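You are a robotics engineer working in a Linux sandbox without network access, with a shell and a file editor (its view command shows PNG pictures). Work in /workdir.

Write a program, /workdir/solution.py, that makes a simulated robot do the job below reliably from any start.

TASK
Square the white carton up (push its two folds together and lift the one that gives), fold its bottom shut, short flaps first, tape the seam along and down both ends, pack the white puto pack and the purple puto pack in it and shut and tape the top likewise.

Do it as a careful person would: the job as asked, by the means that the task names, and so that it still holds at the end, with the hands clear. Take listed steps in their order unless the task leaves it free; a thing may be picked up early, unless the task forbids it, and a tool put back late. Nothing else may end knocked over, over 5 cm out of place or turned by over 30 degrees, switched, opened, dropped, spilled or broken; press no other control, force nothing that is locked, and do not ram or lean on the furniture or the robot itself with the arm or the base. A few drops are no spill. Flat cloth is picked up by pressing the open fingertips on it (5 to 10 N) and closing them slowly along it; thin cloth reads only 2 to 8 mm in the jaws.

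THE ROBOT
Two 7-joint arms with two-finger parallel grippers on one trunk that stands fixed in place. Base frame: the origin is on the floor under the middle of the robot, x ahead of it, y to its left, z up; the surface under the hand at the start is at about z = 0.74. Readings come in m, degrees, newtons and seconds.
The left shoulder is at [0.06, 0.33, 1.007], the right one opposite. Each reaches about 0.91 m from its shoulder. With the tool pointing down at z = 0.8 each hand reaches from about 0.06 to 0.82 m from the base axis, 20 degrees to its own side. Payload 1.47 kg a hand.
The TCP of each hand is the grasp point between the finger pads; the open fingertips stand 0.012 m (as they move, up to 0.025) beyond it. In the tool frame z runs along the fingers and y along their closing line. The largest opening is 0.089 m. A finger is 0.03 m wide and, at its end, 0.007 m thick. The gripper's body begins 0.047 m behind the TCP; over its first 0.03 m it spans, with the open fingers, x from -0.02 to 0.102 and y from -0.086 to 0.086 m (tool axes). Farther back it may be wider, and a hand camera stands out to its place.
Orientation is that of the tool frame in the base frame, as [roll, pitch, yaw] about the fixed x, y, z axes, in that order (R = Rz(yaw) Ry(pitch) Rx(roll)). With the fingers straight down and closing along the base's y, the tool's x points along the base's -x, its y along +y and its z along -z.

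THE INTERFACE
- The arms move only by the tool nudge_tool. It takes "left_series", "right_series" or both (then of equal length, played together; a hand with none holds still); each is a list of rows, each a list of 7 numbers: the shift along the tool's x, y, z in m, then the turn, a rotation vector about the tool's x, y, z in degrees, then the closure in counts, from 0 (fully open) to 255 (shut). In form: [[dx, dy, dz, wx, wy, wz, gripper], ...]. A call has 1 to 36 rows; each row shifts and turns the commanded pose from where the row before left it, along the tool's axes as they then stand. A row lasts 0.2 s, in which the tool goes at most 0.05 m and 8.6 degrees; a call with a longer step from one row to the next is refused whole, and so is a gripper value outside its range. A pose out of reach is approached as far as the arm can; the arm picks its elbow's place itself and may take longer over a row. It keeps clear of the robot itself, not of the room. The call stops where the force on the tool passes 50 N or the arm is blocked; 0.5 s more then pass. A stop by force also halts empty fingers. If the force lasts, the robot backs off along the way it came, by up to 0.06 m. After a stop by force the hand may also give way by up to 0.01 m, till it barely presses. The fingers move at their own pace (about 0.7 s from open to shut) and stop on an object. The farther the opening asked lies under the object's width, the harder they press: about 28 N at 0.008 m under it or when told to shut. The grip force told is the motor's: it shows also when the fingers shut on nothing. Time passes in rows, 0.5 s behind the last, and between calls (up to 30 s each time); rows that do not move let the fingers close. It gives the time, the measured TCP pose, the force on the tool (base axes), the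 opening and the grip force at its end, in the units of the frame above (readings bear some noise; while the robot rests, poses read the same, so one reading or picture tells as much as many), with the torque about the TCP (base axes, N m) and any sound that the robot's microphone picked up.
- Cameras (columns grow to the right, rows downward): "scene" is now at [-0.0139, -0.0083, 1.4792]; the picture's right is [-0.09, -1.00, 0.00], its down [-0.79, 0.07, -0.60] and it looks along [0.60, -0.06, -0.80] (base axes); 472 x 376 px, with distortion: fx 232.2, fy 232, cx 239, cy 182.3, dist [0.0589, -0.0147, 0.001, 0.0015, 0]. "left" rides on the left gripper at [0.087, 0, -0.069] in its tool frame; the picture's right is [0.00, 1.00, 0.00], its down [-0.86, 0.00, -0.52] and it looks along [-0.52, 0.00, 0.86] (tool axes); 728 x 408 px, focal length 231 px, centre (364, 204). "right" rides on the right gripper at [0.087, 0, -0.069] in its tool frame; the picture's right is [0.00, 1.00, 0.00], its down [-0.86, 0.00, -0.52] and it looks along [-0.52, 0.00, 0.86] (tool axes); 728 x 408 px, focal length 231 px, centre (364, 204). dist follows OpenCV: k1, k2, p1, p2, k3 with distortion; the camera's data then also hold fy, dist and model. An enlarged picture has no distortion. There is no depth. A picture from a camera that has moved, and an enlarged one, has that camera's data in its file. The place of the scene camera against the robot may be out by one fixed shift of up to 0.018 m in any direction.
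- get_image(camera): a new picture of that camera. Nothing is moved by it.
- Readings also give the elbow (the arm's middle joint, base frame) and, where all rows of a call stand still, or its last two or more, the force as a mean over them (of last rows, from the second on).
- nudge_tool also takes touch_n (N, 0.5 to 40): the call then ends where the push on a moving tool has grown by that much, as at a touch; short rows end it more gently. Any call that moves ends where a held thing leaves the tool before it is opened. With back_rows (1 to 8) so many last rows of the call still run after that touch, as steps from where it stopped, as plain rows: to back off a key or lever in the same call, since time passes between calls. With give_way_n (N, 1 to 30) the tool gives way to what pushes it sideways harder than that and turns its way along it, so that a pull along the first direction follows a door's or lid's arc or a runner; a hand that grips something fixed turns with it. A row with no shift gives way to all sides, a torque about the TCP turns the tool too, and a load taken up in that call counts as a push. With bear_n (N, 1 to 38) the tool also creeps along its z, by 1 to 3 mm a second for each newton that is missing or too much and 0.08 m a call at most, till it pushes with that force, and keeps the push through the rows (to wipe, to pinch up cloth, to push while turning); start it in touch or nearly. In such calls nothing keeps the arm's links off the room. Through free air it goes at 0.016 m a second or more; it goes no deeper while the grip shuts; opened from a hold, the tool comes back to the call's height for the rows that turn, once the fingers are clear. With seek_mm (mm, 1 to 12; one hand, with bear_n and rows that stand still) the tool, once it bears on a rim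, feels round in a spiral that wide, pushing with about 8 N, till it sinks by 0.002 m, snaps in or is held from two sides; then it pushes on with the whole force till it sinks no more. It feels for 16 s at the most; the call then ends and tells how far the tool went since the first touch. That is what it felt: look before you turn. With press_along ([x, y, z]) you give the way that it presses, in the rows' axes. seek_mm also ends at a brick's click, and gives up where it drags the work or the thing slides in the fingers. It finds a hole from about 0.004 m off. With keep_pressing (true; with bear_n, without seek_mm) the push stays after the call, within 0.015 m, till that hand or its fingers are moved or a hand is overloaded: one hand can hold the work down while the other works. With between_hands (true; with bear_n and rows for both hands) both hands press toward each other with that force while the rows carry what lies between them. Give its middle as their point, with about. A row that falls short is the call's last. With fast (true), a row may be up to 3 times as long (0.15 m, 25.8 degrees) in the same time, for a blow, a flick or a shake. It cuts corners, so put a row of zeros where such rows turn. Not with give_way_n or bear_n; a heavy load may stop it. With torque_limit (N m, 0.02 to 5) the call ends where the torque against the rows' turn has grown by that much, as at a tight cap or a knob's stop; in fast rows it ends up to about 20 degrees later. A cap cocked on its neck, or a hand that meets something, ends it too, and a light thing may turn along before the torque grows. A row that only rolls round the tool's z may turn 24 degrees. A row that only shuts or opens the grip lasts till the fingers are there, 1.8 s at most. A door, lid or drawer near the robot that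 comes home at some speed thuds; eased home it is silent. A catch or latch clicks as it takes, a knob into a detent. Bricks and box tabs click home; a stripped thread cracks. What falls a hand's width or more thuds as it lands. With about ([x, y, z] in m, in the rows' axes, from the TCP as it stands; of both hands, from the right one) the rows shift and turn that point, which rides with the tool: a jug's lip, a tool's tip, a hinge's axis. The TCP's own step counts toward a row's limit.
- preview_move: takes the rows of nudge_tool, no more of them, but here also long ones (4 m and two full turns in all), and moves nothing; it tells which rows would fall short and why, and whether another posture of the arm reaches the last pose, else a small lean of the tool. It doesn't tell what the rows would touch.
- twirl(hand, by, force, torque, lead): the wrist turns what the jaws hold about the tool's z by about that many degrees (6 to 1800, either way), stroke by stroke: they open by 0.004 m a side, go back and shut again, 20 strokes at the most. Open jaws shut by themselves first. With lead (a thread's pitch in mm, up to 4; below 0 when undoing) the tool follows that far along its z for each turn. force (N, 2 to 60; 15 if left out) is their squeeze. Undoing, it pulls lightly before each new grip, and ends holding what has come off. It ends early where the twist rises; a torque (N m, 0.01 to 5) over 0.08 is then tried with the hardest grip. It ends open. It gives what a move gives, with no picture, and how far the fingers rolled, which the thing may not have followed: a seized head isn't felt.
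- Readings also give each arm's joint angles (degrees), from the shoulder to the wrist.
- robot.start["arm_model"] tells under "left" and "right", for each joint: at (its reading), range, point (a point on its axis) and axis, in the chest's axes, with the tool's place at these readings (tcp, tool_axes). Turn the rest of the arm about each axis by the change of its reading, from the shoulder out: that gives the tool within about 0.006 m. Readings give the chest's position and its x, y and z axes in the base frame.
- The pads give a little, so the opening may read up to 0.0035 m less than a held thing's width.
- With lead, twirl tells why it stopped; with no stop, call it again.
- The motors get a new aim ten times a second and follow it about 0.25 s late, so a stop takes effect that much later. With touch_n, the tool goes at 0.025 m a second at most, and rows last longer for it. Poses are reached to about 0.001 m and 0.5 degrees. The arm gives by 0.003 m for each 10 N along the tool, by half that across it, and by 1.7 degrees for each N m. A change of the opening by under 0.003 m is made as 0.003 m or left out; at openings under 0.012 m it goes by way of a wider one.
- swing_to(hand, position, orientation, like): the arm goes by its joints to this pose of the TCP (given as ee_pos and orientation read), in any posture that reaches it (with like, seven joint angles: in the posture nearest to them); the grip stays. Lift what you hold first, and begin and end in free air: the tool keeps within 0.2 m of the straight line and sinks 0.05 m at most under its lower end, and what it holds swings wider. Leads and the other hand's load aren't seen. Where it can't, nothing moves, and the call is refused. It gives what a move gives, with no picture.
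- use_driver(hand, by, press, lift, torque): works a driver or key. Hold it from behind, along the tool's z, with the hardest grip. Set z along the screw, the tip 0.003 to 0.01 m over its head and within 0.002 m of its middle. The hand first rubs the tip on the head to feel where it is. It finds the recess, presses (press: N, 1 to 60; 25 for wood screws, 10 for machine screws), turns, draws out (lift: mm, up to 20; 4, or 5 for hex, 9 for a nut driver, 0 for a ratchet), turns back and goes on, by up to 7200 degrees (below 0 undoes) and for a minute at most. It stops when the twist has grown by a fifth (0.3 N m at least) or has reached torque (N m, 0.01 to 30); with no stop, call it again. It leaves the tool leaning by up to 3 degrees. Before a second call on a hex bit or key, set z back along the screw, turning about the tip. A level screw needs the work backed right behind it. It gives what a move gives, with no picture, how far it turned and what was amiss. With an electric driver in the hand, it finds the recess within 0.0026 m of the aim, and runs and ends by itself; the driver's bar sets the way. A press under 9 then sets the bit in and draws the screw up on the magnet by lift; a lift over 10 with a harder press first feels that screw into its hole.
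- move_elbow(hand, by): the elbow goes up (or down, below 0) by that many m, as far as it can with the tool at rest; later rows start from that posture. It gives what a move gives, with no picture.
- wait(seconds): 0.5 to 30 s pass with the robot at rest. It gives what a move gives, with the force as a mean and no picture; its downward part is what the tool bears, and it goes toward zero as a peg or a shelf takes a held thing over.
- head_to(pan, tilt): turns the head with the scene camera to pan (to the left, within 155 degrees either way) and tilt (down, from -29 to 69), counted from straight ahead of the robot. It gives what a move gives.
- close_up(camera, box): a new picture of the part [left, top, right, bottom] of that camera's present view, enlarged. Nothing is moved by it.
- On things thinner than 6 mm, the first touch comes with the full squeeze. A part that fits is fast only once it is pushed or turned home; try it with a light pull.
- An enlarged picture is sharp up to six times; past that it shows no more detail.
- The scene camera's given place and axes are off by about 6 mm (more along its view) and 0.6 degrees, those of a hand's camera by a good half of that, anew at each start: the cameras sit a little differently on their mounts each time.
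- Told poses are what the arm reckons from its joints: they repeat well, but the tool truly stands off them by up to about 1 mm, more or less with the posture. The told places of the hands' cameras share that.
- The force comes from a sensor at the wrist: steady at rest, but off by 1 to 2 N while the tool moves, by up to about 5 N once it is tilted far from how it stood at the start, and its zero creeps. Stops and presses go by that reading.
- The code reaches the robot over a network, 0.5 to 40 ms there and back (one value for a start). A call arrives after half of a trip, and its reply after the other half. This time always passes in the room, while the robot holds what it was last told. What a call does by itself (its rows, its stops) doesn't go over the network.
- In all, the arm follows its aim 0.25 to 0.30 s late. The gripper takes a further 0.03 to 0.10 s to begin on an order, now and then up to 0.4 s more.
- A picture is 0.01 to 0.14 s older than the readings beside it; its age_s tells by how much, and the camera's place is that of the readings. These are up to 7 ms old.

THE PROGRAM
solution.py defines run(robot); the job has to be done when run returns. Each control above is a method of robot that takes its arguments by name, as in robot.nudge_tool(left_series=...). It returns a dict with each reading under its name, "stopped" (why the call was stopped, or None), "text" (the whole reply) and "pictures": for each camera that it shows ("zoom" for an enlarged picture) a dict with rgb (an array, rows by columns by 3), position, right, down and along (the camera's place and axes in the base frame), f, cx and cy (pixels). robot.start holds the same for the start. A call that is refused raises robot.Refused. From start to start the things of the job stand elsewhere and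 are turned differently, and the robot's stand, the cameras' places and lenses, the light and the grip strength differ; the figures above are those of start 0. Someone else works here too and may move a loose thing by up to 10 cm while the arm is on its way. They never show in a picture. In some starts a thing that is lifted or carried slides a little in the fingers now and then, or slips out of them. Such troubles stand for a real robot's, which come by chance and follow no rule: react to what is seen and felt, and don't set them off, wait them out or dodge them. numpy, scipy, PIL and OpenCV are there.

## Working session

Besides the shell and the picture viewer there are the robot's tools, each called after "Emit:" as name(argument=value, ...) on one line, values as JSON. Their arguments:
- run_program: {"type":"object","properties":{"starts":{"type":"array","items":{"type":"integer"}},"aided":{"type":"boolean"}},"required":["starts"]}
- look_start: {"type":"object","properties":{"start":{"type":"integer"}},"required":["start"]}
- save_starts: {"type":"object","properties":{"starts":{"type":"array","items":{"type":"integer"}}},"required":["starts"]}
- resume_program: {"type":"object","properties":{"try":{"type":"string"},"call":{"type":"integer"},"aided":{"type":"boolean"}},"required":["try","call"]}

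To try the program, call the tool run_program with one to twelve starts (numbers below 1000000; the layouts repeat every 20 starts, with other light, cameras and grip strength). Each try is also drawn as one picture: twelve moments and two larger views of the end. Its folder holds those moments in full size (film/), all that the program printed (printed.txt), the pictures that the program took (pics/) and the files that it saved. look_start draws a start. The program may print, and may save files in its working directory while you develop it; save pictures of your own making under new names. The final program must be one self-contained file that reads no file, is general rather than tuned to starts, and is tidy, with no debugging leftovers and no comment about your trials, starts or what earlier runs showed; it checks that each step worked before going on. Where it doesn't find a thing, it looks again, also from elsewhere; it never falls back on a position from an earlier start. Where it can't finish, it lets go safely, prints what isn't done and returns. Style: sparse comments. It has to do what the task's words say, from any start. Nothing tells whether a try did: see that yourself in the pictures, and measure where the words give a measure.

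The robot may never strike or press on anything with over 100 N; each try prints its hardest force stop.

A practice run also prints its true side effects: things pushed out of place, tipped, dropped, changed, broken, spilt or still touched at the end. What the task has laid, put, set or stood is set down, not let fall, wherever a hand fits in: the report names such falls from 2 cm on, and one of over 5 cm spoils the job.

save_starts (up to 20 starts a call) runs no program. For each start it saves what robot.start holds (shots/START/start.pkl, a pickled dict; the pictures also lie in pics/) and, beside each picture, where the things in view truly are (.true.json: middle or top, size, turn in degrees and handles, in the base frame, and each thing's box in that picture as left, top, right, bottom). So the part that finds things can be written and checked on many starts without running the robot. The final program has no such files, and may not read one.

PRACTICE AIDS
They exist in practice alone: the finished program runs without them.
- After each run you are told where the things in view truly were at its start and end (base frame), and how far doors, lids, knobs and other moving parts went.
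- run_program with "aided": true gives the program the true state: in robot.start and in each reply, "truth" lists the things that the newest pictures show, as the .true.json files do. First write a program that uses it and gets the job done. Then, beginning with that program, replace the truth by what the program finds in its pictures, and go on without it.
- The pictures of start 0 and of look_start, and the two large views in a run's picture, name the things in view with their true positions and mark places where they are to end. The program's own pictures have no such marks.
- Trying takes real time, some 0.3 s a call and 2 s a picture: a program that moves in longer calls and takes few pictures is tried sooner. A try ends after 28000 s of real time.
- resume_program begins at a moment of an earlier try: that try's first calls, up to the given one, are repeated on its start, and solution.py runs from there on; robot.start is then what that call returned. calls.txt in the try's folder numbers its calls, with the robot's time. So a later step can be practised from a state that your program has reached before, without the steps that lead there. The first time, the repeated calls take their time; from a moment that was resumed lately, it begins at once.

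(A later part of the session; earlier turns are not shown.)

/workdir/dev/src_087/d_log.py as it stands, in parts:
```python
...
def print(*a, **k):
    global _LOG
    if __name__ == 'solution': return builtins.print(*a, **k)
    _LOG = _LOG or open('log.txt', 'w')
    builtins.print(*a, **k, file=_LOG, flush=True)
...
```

View /workdir/dev/m.png

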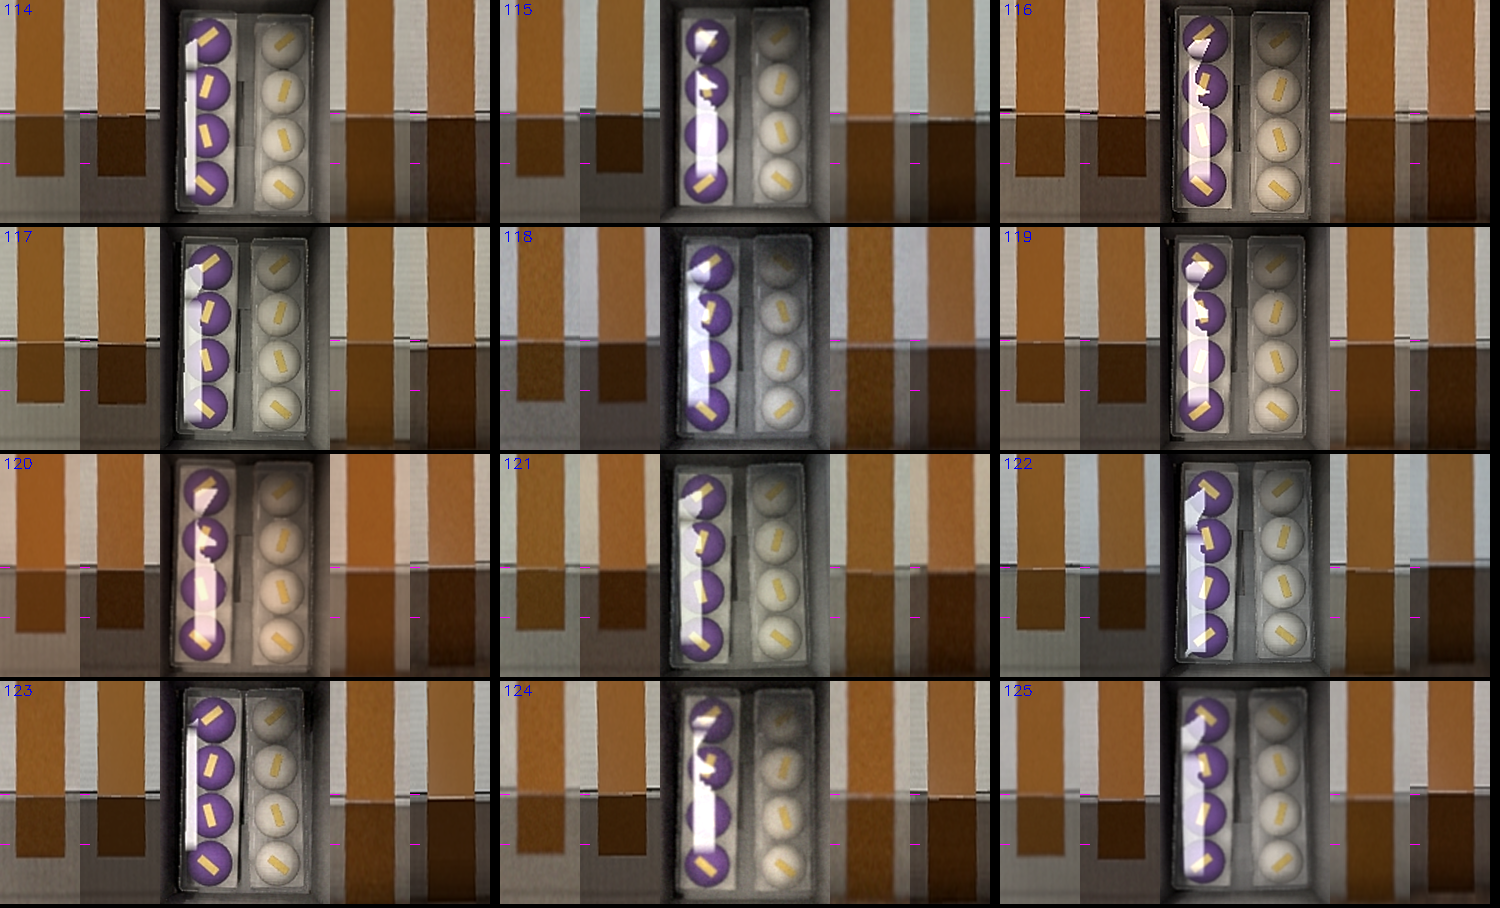

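View /workdir/runs/091_start118/film.png

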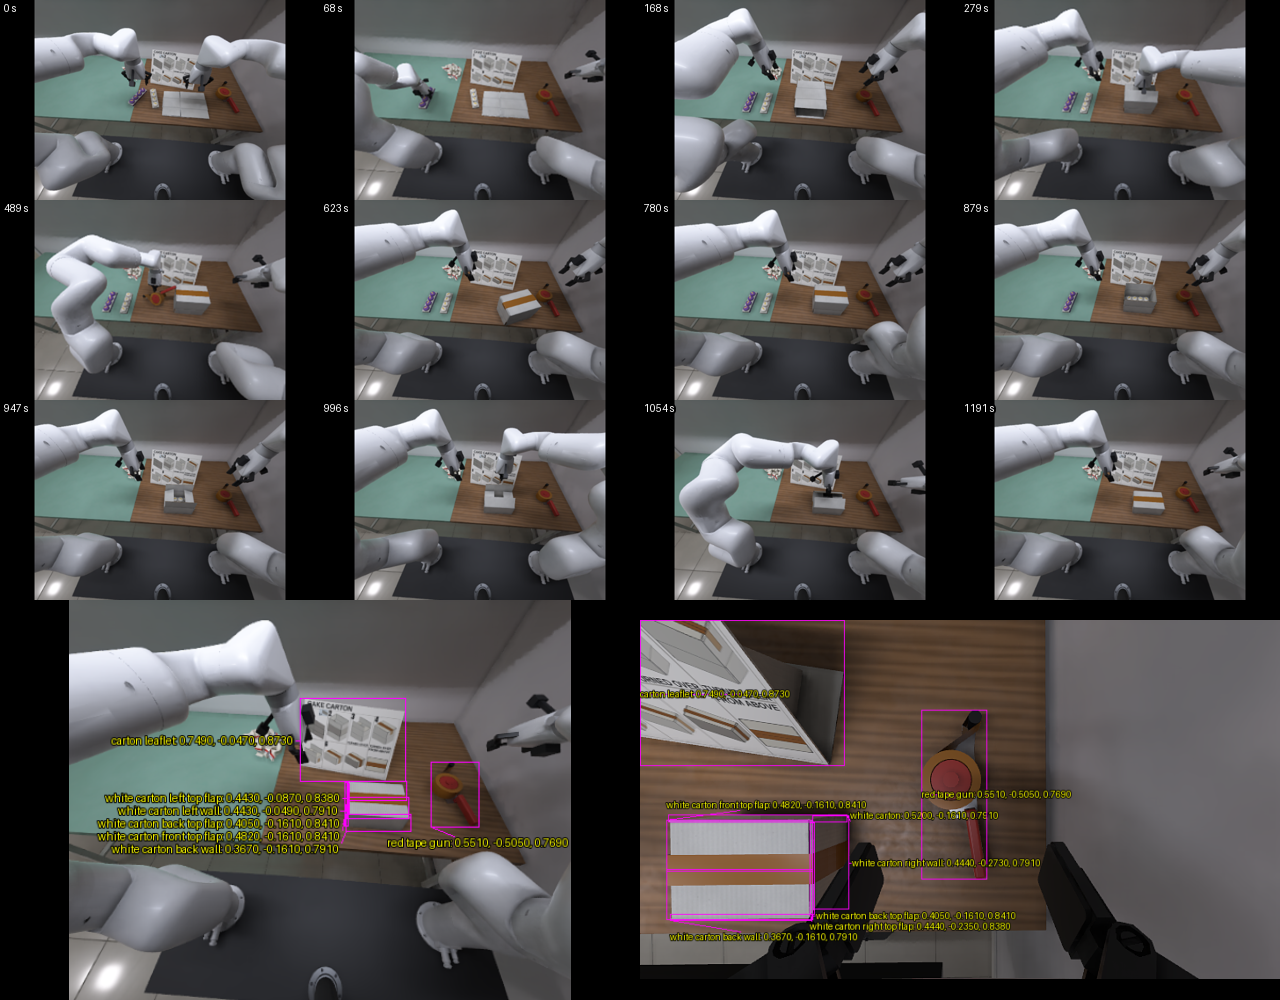

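```bash
cd /workdir; python3 - <<'E'
import glob, json, re
from PIL import Image, ImageDraw
d='runs/091_start118'
calls=[l.split() for l in open(d+'/calls.txt') if l[0].isdigit()]
gi=[c for c in calls if c[3]=='get_image']
ps=sorted(glob.glob(d+'/pics/*.png'), key=lambda p:int(p.split('/')[-1].split('_')[0]))
ps=[p for p in ps if int(p.split('/')[-1].split('_')[0])>0]
print(len(gi),len(ps))
ps=ps[-len(gi):]
sel=[(c,p) for c,p in zip(gi,ps) if 330<float(c[1])<720]
print([(c[0],c[1],p.split('/')[-1][:-4]) for c,p in sel])
sc=[(c,p) for c,p in sel if 'scene' in p]
W,H=372,296
im=Image.new('RGB',(W*4,H*((len(sc)+3)//4)))
for i,(c,p) in enumerate(sc):
    a=Image.open(p).convert('RGB').crop((150,60,440,290)).resize((W,H),Image.LANCZOS); ImageDraw.Draw(a).text((4,4),f'call {c[0]} t {c[1]}',fill=(0,255,255)); im.paste(a,(i%4*W,i//4*H))
im.save('dev/m.png')
E
grep -n "def taped" -A26 solution.py; grep -n "def moved" -A14 solution.py
```

```text
181 181
[('188', '334.9', '215_right'), ('191', '340.9', '219_right'), ('234', '412.6', '265_left'), ('235', '412.7', '266_right'), ('236', '412.8', '267_scene'), ('238', '417.2', '269_right'), ('240', '418.5', '271_right'), ('243', '424.1', '274_right'), ('246', '429.5', '277_left'), ('260', '457.1', '292_left'), ('262', '461.9', '294_right'), ('265', '466.0', '298_right'), ('268', '471.6', '301_left'), ('290', '508.6', '324_left'), ('291', '508.7', '325_right'), ('292', '508.8', '326_scene'), ('294', '513.0', '328_left'), ('296', '519.4', '330_right'), ('298', '523.2', '332_left'), ('301', '530.5', '335_right'), ('304', '537.1', '339_left'), ('315', '566.6', '351_left'), ('328', '608.8', '365_right'), ('330', '615.6', '367_left'), ('331', '615.7', '368_right'), ('332', '615.8', '369_scene'), ('338', '622.4', '375_left'), ('339', '622.5',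 '376_right'), ('340', '622.5', '377_scene'), ('342', '625.5', '379_left'), ('343', '625.6', '380_right'), ('344', '625.7', '381_scene'), ('346', '630.1', '383_right'), ('349', '638.5', '386_left'), ('350', '638.6', '387_right'), ('351', '638.7', '388_scene'), ('361', '656.2', '398_left'), ('362', '656.3', '399_right'), ('363', '656.4', '400_scene'), ('366', '664.8', '403_left'), ('367', '664.9', '404_right'), ('368', '665.0', '405_scene'), ('377', '678.3', '414_right'), ('380', '684.4', '417_right')]
692:    def taped(self, box):
693-        """Whether tape covers the seam and runs down both ends."""
694-        astride = np.outer((-0.008, 0.008), box.far)
695-        for view, out in zip(self.views, (box.left, -box.left)):
696-            seam = box.face + np.outer(np.linspace(0, 0.1, 20), out)
697-            tail = box.face + 0.113 * out - np.outer(np.linspace(0.015, 0.035, 10), Z)
698-            if min((view.read(AMBER, line, astride) > 0.25).mean() for line in (seam, tail)) < 0.85:
699-                return False
700-        return True
701-
702-    def inside(self, name, box):
703-        seen = self.pack(name, box.centre + 0.007 * Z)
704-        return seen is not None and seen.near(box, 0.07)
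705-
706-    def held_gun(self, p, R):
707-        """The tool's axes in the frame of the gun that it holds, and the hub's place in the tool's frame."""
708-        view = self.view("right")
709-        axes = min((turn(Y, pitch) @ HELD for pitch in np.arange(-30, 30, 0.5)), key=lambda a: view.hub(R @ a[2])[1])
710-        hub, miss = view.hub(R @ axes[2])
711-        if miss > 0.03:
712-            raise Trouble("the tape gun isn't seen in the hand")
713-        return axes, R.T @ (hub - p)
714-
715-
716-# ---- the job
717-
718-END, TAIL = 0.113, 0.046                  # half the seam, and how far the roller goes down each end
669:    def moved(self, box):
670-        shape, views = box.shape(), [self.view(camera) for camera in CAMERAS]
671-        score, at, _ = match(shape, views, box.centre, box.yaw, 0.12, 18)
672-        return np.linalg.norm(at - box.centre) > 0.02 and score > 1.4 * match(shape, views, box.centre, box.yaw, 0.01, 2)[0]
673-
674-    def reversed(self, flat):
675-        """Whether the slots between the flat carton's upper flaps lie right of its middle."""
676-        line = flat.centre + 0.006 * Z + np.outer(np.r_[-0.12:-0.055:14j, 0.055:0.12:14j], flat.far)
677-
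678-        def darkness(side):
679-            shifts = np.outer(0.035 * side + np.linspace(-0.012, 0.012, 25), flat.left)
680-            light = [np.nan_to_num(view.read(LIGHT, line, shifts)).mean(1) for view in self.views[:2]]
681-            return (np.median(light, 1) - np.min(light, 1)).sum()
682-
683-        return darkness(-1) > 2 * darkness(1)
```

View /workdir/dev/m.png

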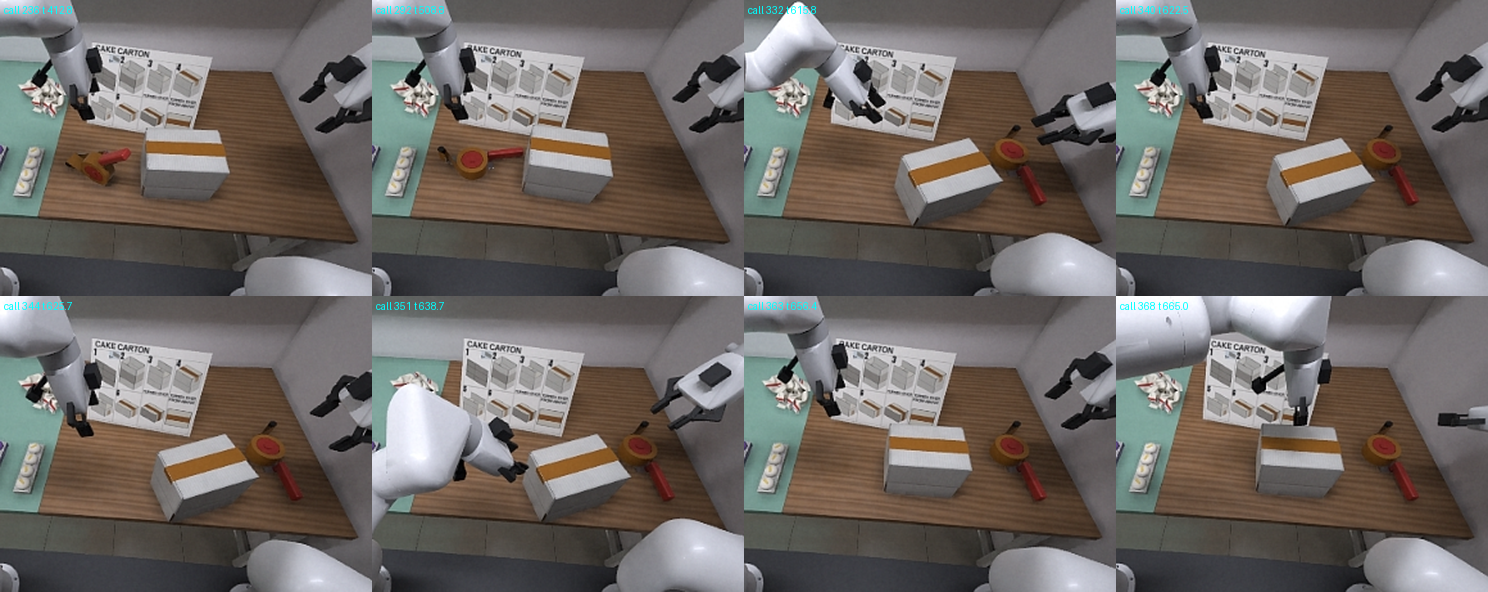

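```bash
cd /workdir; python3 - <<'E'
from PIL import Image, ImageDraw
d='runs/091_start118/pics/'
fs='265_left 266_right 277_left 292_left 301_left 324_left 328_left 332_left 335_right 339_left 351_left 365_right 398_left 399_right'.split()
W,H=485,272
im=Image.new('RGB',(W*3,H*5))
for i,n in enumerate(fs):
    p=Image.open(d+n+'.png').convert('RGB').resize((W,H)); ImageDraw.Draw(p).text((4,4),n,fill=(0,255,255)); im.paste(p,(i%3*W,i//3*H))
im.save('dev/m.png')
E
sed -n '215,330p' runs/091_start118/calls.txt | awk '{printf "%s:%s:%s ", $1,$2,substr($4,1,2)}'
```

```text
215:382.8:nu 216:383.7:nu 217:384.7:nu 218:385.7:nu 219:386.5:nu 220:388.5:nu 221:389.8:nu 222:391.2:nu 223:392.2:nu 224:393.0:nu 225:394.2:nu 226:396.0:nu 227:396.8:nu 228:398.0:nu 229:399.3:nu 230:402.3:nu 231:406.5:sw 232:411.2:sw 233:412.6:nu 234:412.6:ge 235:412.7:ge 236:412.8:ge 237:417.2:nu 238:417.2:ge 239:418.4:nu 240:418.5:ge 241:421.8:nu 242:424.0:nu 243:424.1:ge 244:428.0:nu 245:429.5:nu 246:429.5:ge 247:434.5:nu 248:440.5:nu 249:443.6:nu 250:444.6:nu 251:445.4:nu 252:447.2:nu 253:447.9:nu 254:449.7:nu 255:450.5:nu 256:451.3:nu 257:453.0:nu 258:455.0:nu 259:457.0:nu 260:457.1:ge 261:461.9:nu 262:461.9:ge 263:463.7:nu 264:466.0:nu 265:466.0:ge 266:470.4:nu 267:471.6:nu 268:471.6:ge 269:476.5:nu 270:478.3:nu 271:484.3:nu 272:487.7:nu 273:488.7:nu 274:489.4:nu 275:490.2:nu 276:492.0:nu 277:493.0:nu 278:494.0:nu 279:494.9:nu 280:495.9:nu 281:496.9:nu 282:497.9:nu 283:498.8:nu 284:499.8:nu 285:500.8:nu 286:501.8:nu 287:502.9:nu 288:505.1:nu 289:508.6:nu 290:508.6:ge 291:508.7:ge 292:508.8:ge 293:512.9:nu 294:513.0:ge 295:519.4:nu 296:519.4:ge 297:523.2:nu 298:523.2:ge 299:528.1:nu 300:530.5:nu 301:530.5:ge 302:534.9:nu 303:537.1:nu 304:537.1:ge 305:544.1:nu 306:546.1:nu 307:548.7:nu 308:549.8:nu 309:555.2:nu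 310:559.6:nu 311:561.5:nu 312:562.9:nu 313:565.1:nu 314:566.5:nu 315:566.6:ge 316:572.1:nu 317:574.7:nu 318:576.7:nu 319:579.2:nu 320:580.2:nu 321:588.0:nu 322:595.6:nu 323:602.8:nu 324:603.7:nu 325:605.1:nu 326:607.3:nu 327:608.7:nu 328:608.8:ge 329:615.5:nu 330:615.6:ge 
```

View /workdir/dev/m.png

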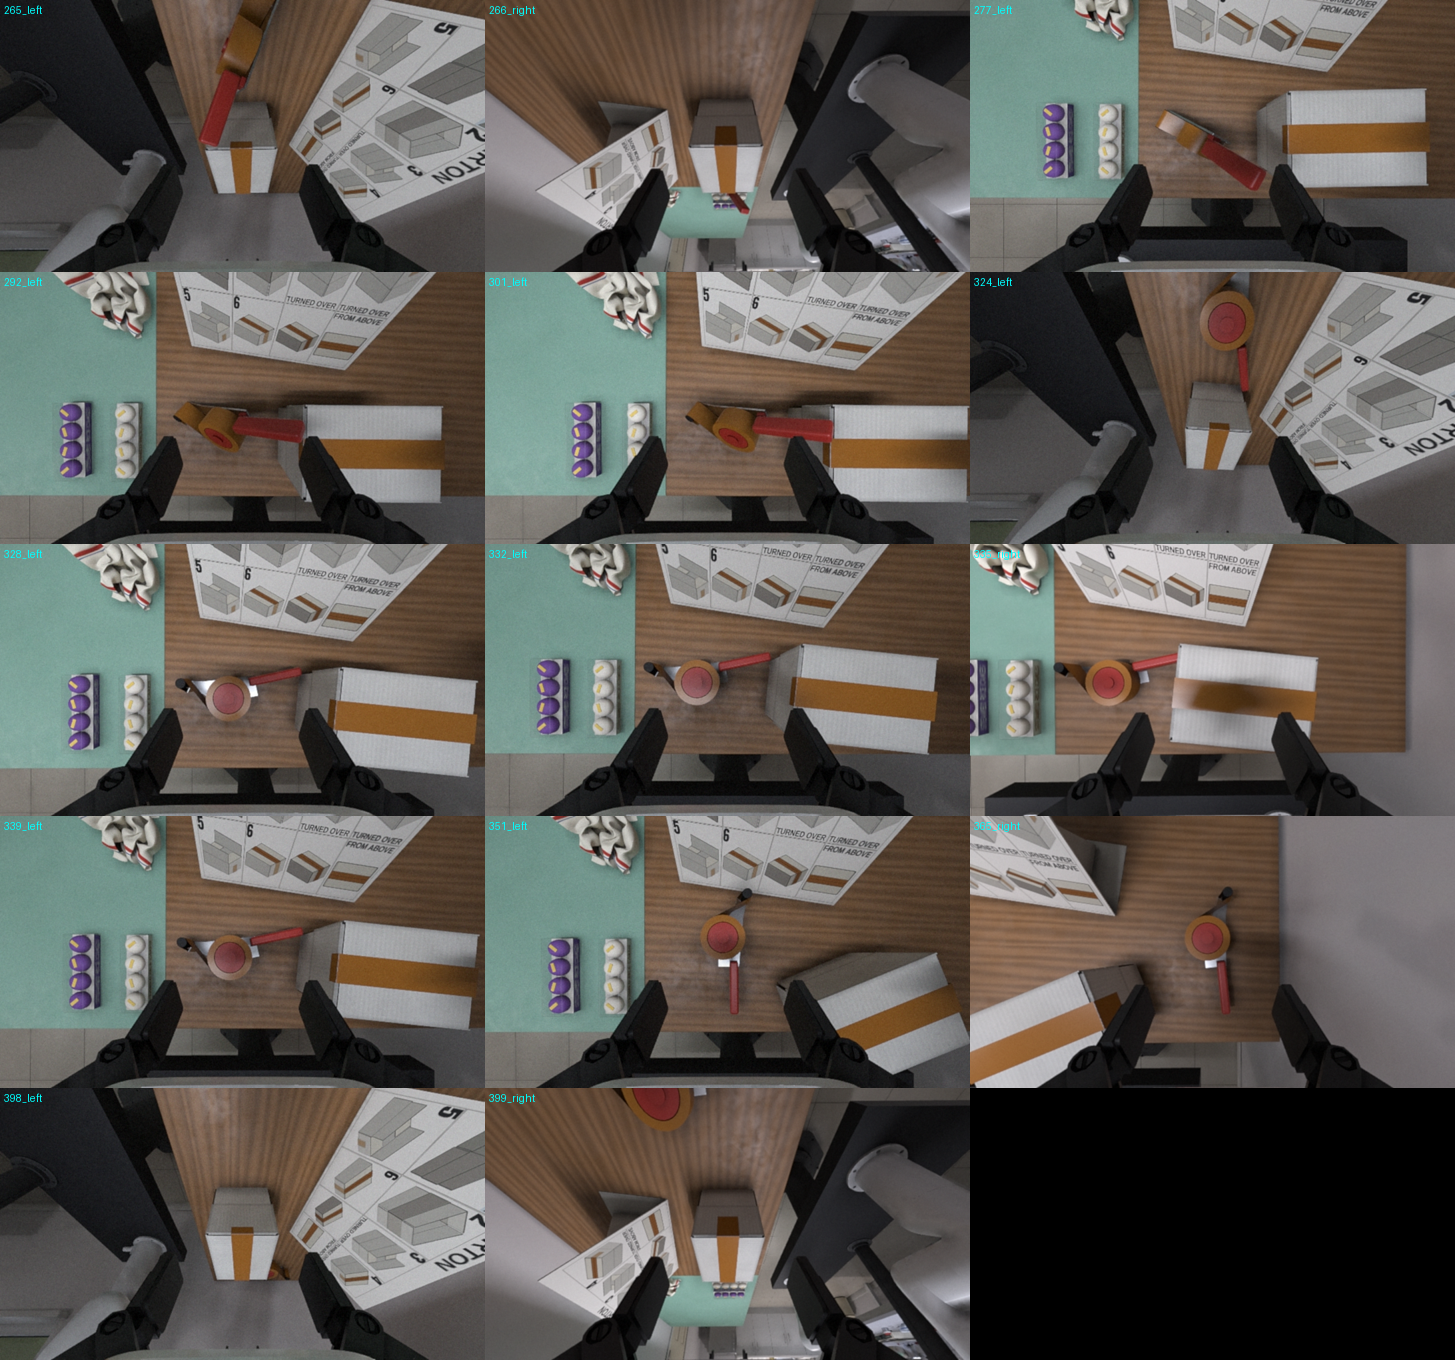

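```bash
cd /workdir; python3 - <<'E'
import glob
from PIL import Image, ImageDraw
def pics(s):
    d=f'runs/091_start{s}'
    calls=[l.split() for l in open(d+'/calls.txt') if l[0].isdigit()]
    gi=[c for c in calls if c[3]=='get_image']
    ps=[p for p in sorted(glob.glob(d+'/pics/*.png'), key=lambda p:int(p.split('/')[-1].split('_')[0])) if int(p.split('/')[-1].split('_')[0])>0]
    return list(zip(gi,ps[-len(gi):]))
a=[(c,p) for c,p in pics(121) if 55<float(c[1])<125 and 'left' in p]
b=[(c,p) for c,p in pics(114) if 620<float(c[1])<720 and 'left' in p]
print([(c[1]) for c,p in a],[(c[1]) for c,p in b])
W,H=364,204
al=a+b
im=Image.new('RGB',(W*4,H*((len(al)+3)//4)))
for i,(c,p) in enumerate(al):
    q=Image.open(p).convert('RGB').resize((W,H)); ImageDraw.Draw(q).text((4,4),f'{p[14:17]} call {c[0]} t {c[1]}',fill=(255,0,0)); im.paste(q,(i%4*W,i//4*H))
im.save('dev/m.png')
E
```

```text
['55.7', '57.9', '59.5', '78.9', '81.7', '83.3', '93.5', '97.7', '99.9', '101.4', '120.1'] ['620.7', '638.9', '643.5', '648.5', '650.7', '652.4', '663.4', '668.3', '670.5', '672.1', '682.9', '701.6', '707.0', '709.7']
```

View /workdir/dev/m.png

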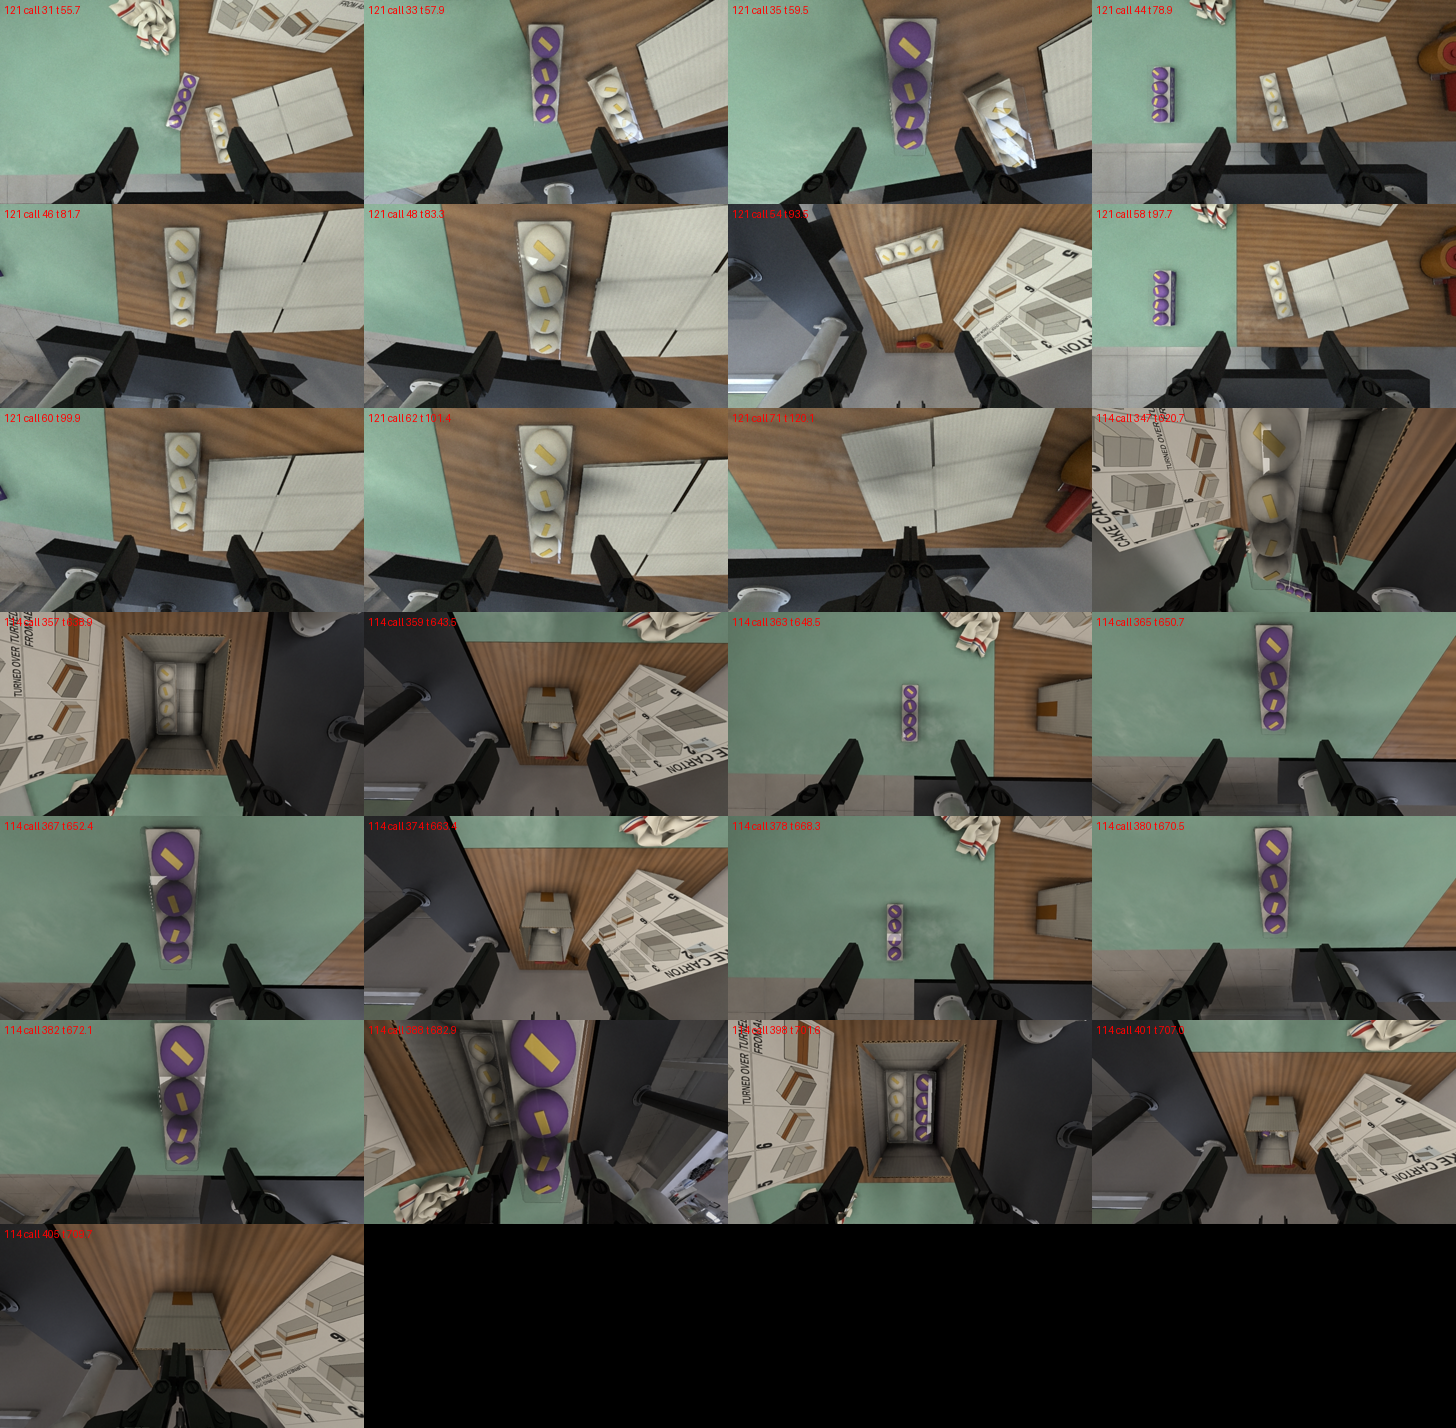

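```bash
cd /workdir; cmp solution.py dev/final_091.py && echo same
```

```text
same
```

Emit:
run_program(starts=[126,127,128,129,130,131,132,133,134,135,136,137])

```text
start 126: the program ran to its end; ended at 833 s after 487 calls; force stops 0; side effects: none; picture: runs/092_start126/film.png
truly, at the start (base frame, m): white carton middle [0.516, -0.015, 0.741], turned -90.0 degrees; white puto pack middle [0.546, 0.17, 0.762], turned -2.0 degrees; white carton inside top [0.471, -0.015, 0.818], turned -90.0 degrees; purple puto pack middle [0.616, 0.321, 0.762], turned -161.0 degrees; white carton back wall middle [0.516, -0.165, 0.75], turned to 178.0 degrees (shut 90.0, open 0.0); white carton back top flap middle [0.604, -0.165, 0.75], turned to 0.0 degrees (shut 90.0, open 0.0); white carton back bottom flap middle [0.428, -0.165, 0.75], turned to 0.0 degrees (shut 90.0, open 0.0); white carton left wall middle [0.516, 0.02, 0.748], turned to 2.0 degrees (shut 90.0, open 0.0); white carton front top flap middle [0.604, -0.015, 0.741], turned to 0.0 degrees (shut 90.0, open 0.0); white carton left top flap middle [0.601, 0.02, 0.748], turned to 0.0 degrees (shut 90.0, open 0.0); white carton front bottom flap middle [0.428, -0.015, 0.741], turned to 0.0 degrees (shut 90.0, open 0.0); white carton left bottom flap middle [0.431, 0.02, 0.748], turned to 0.0 degrees (shut 90.0, open 0.0); carton leaflet middle [0.885, -0.09, 0.873], turned -90.0 degrees; red tape gun middle [0.54, -0.416, 0.769], turned 10.0 degrees
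truly, at the end (base frame, m): white carton middle [0.573, -0.159, 0.791], turned -89.0 degrees; white carton right top flap middle [0.497, -0.234, 0.838], turned to 89.9 degrees (shut 90.0, open 0.0); red tape gun middle [0.54, -0.419, 0.769], turned 9.0 degrees; white carton left top flap middle [0.495, -0.087, 0.838], turned to 89.9 degrees (shut 90.0, open 0.0); white carton right wall middle [0.497, -0.272, 0.791], turned to 89.9 degrees (shut 90.0, open 0.0); white carton left wall middle [0.495, -0.049, 0.791], turned to 89.9 degrees (shut 90.0, open 0.0); white carton front top flap middle [0.535, -0.16, 0.841], turned to 90.3 degrees (shut 90.0, open 0.0); white carton back top flap middle [0.458, -0.161, 0.841], turned to 90.1 degrees (shut 90.0, open 0.0); white carton back wall middle [0.42, -0.161, 0.791], turned to 90.1 degrees (shut 90.0, open 0.0)
truly, parts that move: white carton back wall turns from 90 (shut) to 0 (open) degrees: 178 at the start, 45.2 to 178 on the way, 90.1 at the end; white carton back top flap turns from 90 (shut) to 0 (open) degrees: 0 at the start, -2.7 to 90.3 on the way, 90.1 at the end; white carton back bottom flap turns from 90 (shut) to 0 (open) degrees: 0 at the start, 0 to 90.3 on the way, 90 at the end; white carton left wall turns from 90 (shut) to 0 (open) degrees: 2 at the start, 2 to 134.8 on the way, 89.9 at the end; white carton front top flap turns from 90 (shut) to 0 (open) degrees: 0 at the start, -1.5 to 90.3 on the way, 90.3 at the end; white carton left top flap turns from 90 (shut) to 0 (open) degrees: 0 at the start, 0 to 114.2 on the way, 89.9 at the end; white carton front bottom flap turns from 90 (shut) to 0 (open) degrees: 0 at the start, 0 to 90.3 on the way, 90 at the end; white carton left bottom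 flap turns from 90 (shut) to 0 (open) degrees: 0 at the start, 0 to 118.5 on the way, 89.7 at the end
The carton is squared, packed, shut and taped.

start 127: the program ran to its end; ended at 863 s after 492 calls; force stops 0; side effects: none; picture: runs/092_start127/film.png
truly, at the start (base frame, m): white carton middle [0.537, -0.046, 0.741], turned -103.0 degrees; white puto pack middle [0.481, 0.16, 0.762], turned 176.0 degrees; white carton inside top [0.494, -0.036, 0.818], turned -103.0 degrees; purple puto pack middle [0.483, 0.319, 0.762], turned -67.0 degrees; white carton back bottom flap middle [0.417, -0.172, 0.75], turned to 0.0 degrees (shut 90.0, open 0.0); white carton back wall middle [0.503, -0.192, 0.75], turned to 178.0 degrees (shut 90.0, open 0.0); white carton front bottom flap middle [0.452, -0.026, 0.741], turned to 0.0 degrees (shut 90.0, open 0.0); white carton left bottom flap middle [0.463, 0.008, 0.748], turned to 0.0 degrees (shut 90.0, open 0.0); white carton left wall middle [0.545, -0.012, 0.748], turned to 2.0 degrees (shut 90.0, open 0.0); white carton back top flap middle [0.588, -0.212, 0.75], turned to 0.0 degrees (shut 90.0, open 0.0); white carton front top flap middle [0.623, -0.066, 0.741], turned to 0.0 degrees (shut 90.0, open 0.0); white carton left top flap middle [0.627, -0.031, 0.748], turned to 0.0 degrees (shut 90.0, open 0.0); red tape gun middle [0.578, -0.459, 0.769], turned 16.0 degrees
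truly, at the end (base frame, m): white carton middle [0.576, -0.161, 0.791], turned -90.0 degrees; red tape gun middle [0.579, -0.458, 0.769], turned 16.0 degrees; white carton left top flap middle [0.5, -0.087, 0.838], turned to 90.0 degrees (shut 90.0, open 0.0); white carton right top flap middle [0.499, -0.234, 0.838], turned to 90.0 degrees (shut 90.0, open 0.0); white carton left wall middle [0.5, -0.049, 0.791], turned to 89.9 degrees (shut 90.0, open 0.0); white carton right wall middle [0.498, -0.272, 0.791], turned to 89.9 degrees (shut 90.0, open 0.0); white carton back top flap middle [0.46, -0.16, 0.841], turned to 90.1 degrees (shut 90.0, open 0.0); white carton front top flap middle [0.538, -0.161, 0.841], turned to 90.3 degrees (shut 90.0, open 0.0); white carton back wall middle [0.422, -0.16, 0.791], turned to 90.1 degrees (shut 90.0, open 0.0); carton leaflet middle [0.835, 0.035, 0.873], turned -92.0 degrees
truly, parts that move: white carton back bottom flap turns from 90 (shut) to 0 (open) degrees: 0 at the start, 0 to 90.3 on the way, 90 at the end; white carton back wall turns from 90 (shut) to 0 (open) degrees: 178 at the start, 45 to 178 on the way, 90.1 at the end; white carton front bottom flap turns from 90 (shut) to 0 (open) degrees: 0 at the start, 0 to 90.3 on the way, 90 at the end; white carton left bottom flap turns from 90 (shut) to 0 (open) degrees: 0 at the start, 0 to 112.4 on the way, 89.7 at the end; white carton left wall turns from 90 (shut) to 0 (open) degrees: 2 at the start, 2 to 135 on the way, 89.9 at the end; white carton back top flap turns from 90 (shut) to 0 (open) degrees: 0 at the start, -3 to 90.3 on the way, 90.1 at the end; white carton front top flap turns from 90 (shut) to 0 (open) degrees: 0 at the start, -1.8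 to 90.3 on the way, 90.3 at the end; white carton left top flap turns from 90 (shut) to 0 (open) degrees: 0 at the start, 0 to 113.9 on the way, 90 at the end
tape the bottom: stopped in row 8 (right hand): the held thing left the tool; the commanded pose is now the measured one
The carton is squared, packed, shut and taped.

start 128: the program ran to its end; ended at 842 s after 491 calls; force stops 0; side effects: none; picture: runs/092_start128/film.png
truly, at the start (base frame, m): white carton middle [0.47, -0.127, 0.741], turned -65.0 degrees; white puto pack middle [0.543, 0.059, 0.762], turned -7.0 degrees; white carton inside top [0.429, -0.146, 0.818], turned -65.0 degrees; purple puto pack middle [0.456, 0.2, 0.762], turned 15.0 degrees; white carton front bottom flap middle [0.39, -0.165, 0.741], turned to 0.0 degrees (shut 90.0, open 0.0); white carton left bottom flap middle [0.378, -0.131, 0.748], turned to 0.0 degrees (shut 90.0, open 0.0); white carton left wall middle [0.455, -0.096, 0.748], turned to 2.0 degrees (shut 90.0, open 0.0); white carton back bottom flap middle [0.453, -0.3, 0.75], turned to 0.0 degrees (shut 90.0, open 0.0); white carton back wall middle [0.533, -0.263, 0.75], turned to 178.0 degrees (shut 90.0, open 0.0); white carton left top flap middle [0.532, -0.06, 0.748], turned to 0.0 degrees (shut 90.0, open 0.0); white carton front top flap middle [0.549, -0.09, 0.741], turned to 0.0 degrees (shut 90.0, open 0.0); white carton back top flap middle [0.613, -0.226, 0.75], turned to 0.0 degrees (shut 90.0, open 0.0); red tape gun middle [0.481, -0.487, 0.769], turned -3.0 degrees
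truly, at the end (base frame, m): white carton middle [0.561, -0.161, 0.791], turned -90.0 degrees; red tape gun middle [0.481, -0.485, 0.769], turned -4.0 degrees; white carton left top flap middle [0.484, -0.088, 0.838], turned to 90.0 degrees (shut 90.0, open 0.0); white carton left wall middle [0.484, -0.05, 0.791], turned to 89.9 degrees (shut 90.0, open 0.0); white carton right top flap middle [0.484, -0.235, 0.838], turned to 90.0 degrees (shut 90.0, open 0.0); white carton right wall middle [0.484, -0.273, 0.791], turned to 89.9 degrees (shut 90.0, open 0.0); white carton back top flap middle [0.446, -0.162, 0.841], turned to 90.1 degrees (shut 90.0, open 0.0); white carton front top flap middle [0.523, -0.161, 0.841], turned to 90.3 degrees (shut 90.0, open 0.0); white carton back wall middle [0.407, -0.162, 0.791], turned to 90.1 degrees (shut 90.0, open 0.0)
truly, parts that move: white carton front bottom flap turns from 90 (shut) to 0 (open) degrees: 0 at the start, 0 to 90.3 on the way, 90 at the end; white carton left bottom flap turns from 90 (shut) to 0 (open) degrees: 0 at the start, 0 to 114 on the way, 89.7 at the end; white carton left wall turns from 90 (shut) to 0 (open) degrees: 2 at the start, 2 to 135 on the way, 89.9 at the end; white carton back bottom flap turns from 90 (shut) to 0 (open) degrees: 0 at the start, 0 to 90.3 on the way, 90 at the end; white carton back wall turns from 90 (shut) to 0 (open) degrees: 178 at the start, 45 to 178 on the way, 90.1 at the end; white carton left top flap turns from 90 (shut) to 0 (open) degrees: 0 at the start, 0 to 113.9 on the way, 90 at the end; white carton front top flap turns from 90 (shut) to 0 (open) degrees: 0 at the start, -1.5 to 90.3 on the way, 90.3 at the end; white carton back top flap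 turns from 90 (shut) to 0 (open) degrees: 0 at the start, -2.8 to 90.3 on the way, 90.1 at the end
The carton is squared, packed, shut and taped.

start 129: the program ran to its end; ended at 863 s after 491 calls; force stops 0; side effects: none; picture: runs/092_start129/film.png
truly, at the start (base frame, m): white carton middle [0.582, -0.168, 0.741], turned -84.0 degrees; white puto pack middle [0.572, 0.013, 0.762], turned -11.0 degrees; white carton inside top [0.537, -0.173, 0.818], turned -84.0 degrees; purple puto pack middle [0.514, 0.165, 0.762], turned 20.0 degrees; white carton back bottom flap middle [0.511, -0.327, 0.75], turned to 0.0 degrees (shut 90.0, open 0.0); white carton back wall middle [0.598, -0.317, 0.75], turned to 178.0 degrees (shut 90.0, open 0.0); white carton front bottom flap middle [0.494, -0.178, 0.741], turned to 0.0 degrees (shut 90.0, open 0.0); white carton back top flap middle [0.686, -0.307, 0.75], turned to 0.0 degrees (shut 90.0, open 0.0); white carton left bottom flap middle [0.494, -0.143, 0.748], turned to 0.0 degrees (shut 90.0, open 0.0); white carton left wall middle [0.578, -0.133, 0.748], turned to 2.0 degrees (shut 90.0, open 0.0); white carton front top flap middle [0.669, -0.159, 0.741], turned to 0.0 degrees (shut 90.0, open 0.0); white carton left top flap middle [0.662, -0.124, 0.748], turned to 0.0 degrees (shut 90.0, open 0.0); carton leaflet middle [0.873, -0.221, 0.873], turned -99.0 degrees; red tape gun middle [0.618, -0.567, 0.769], turned -5.0 degrees
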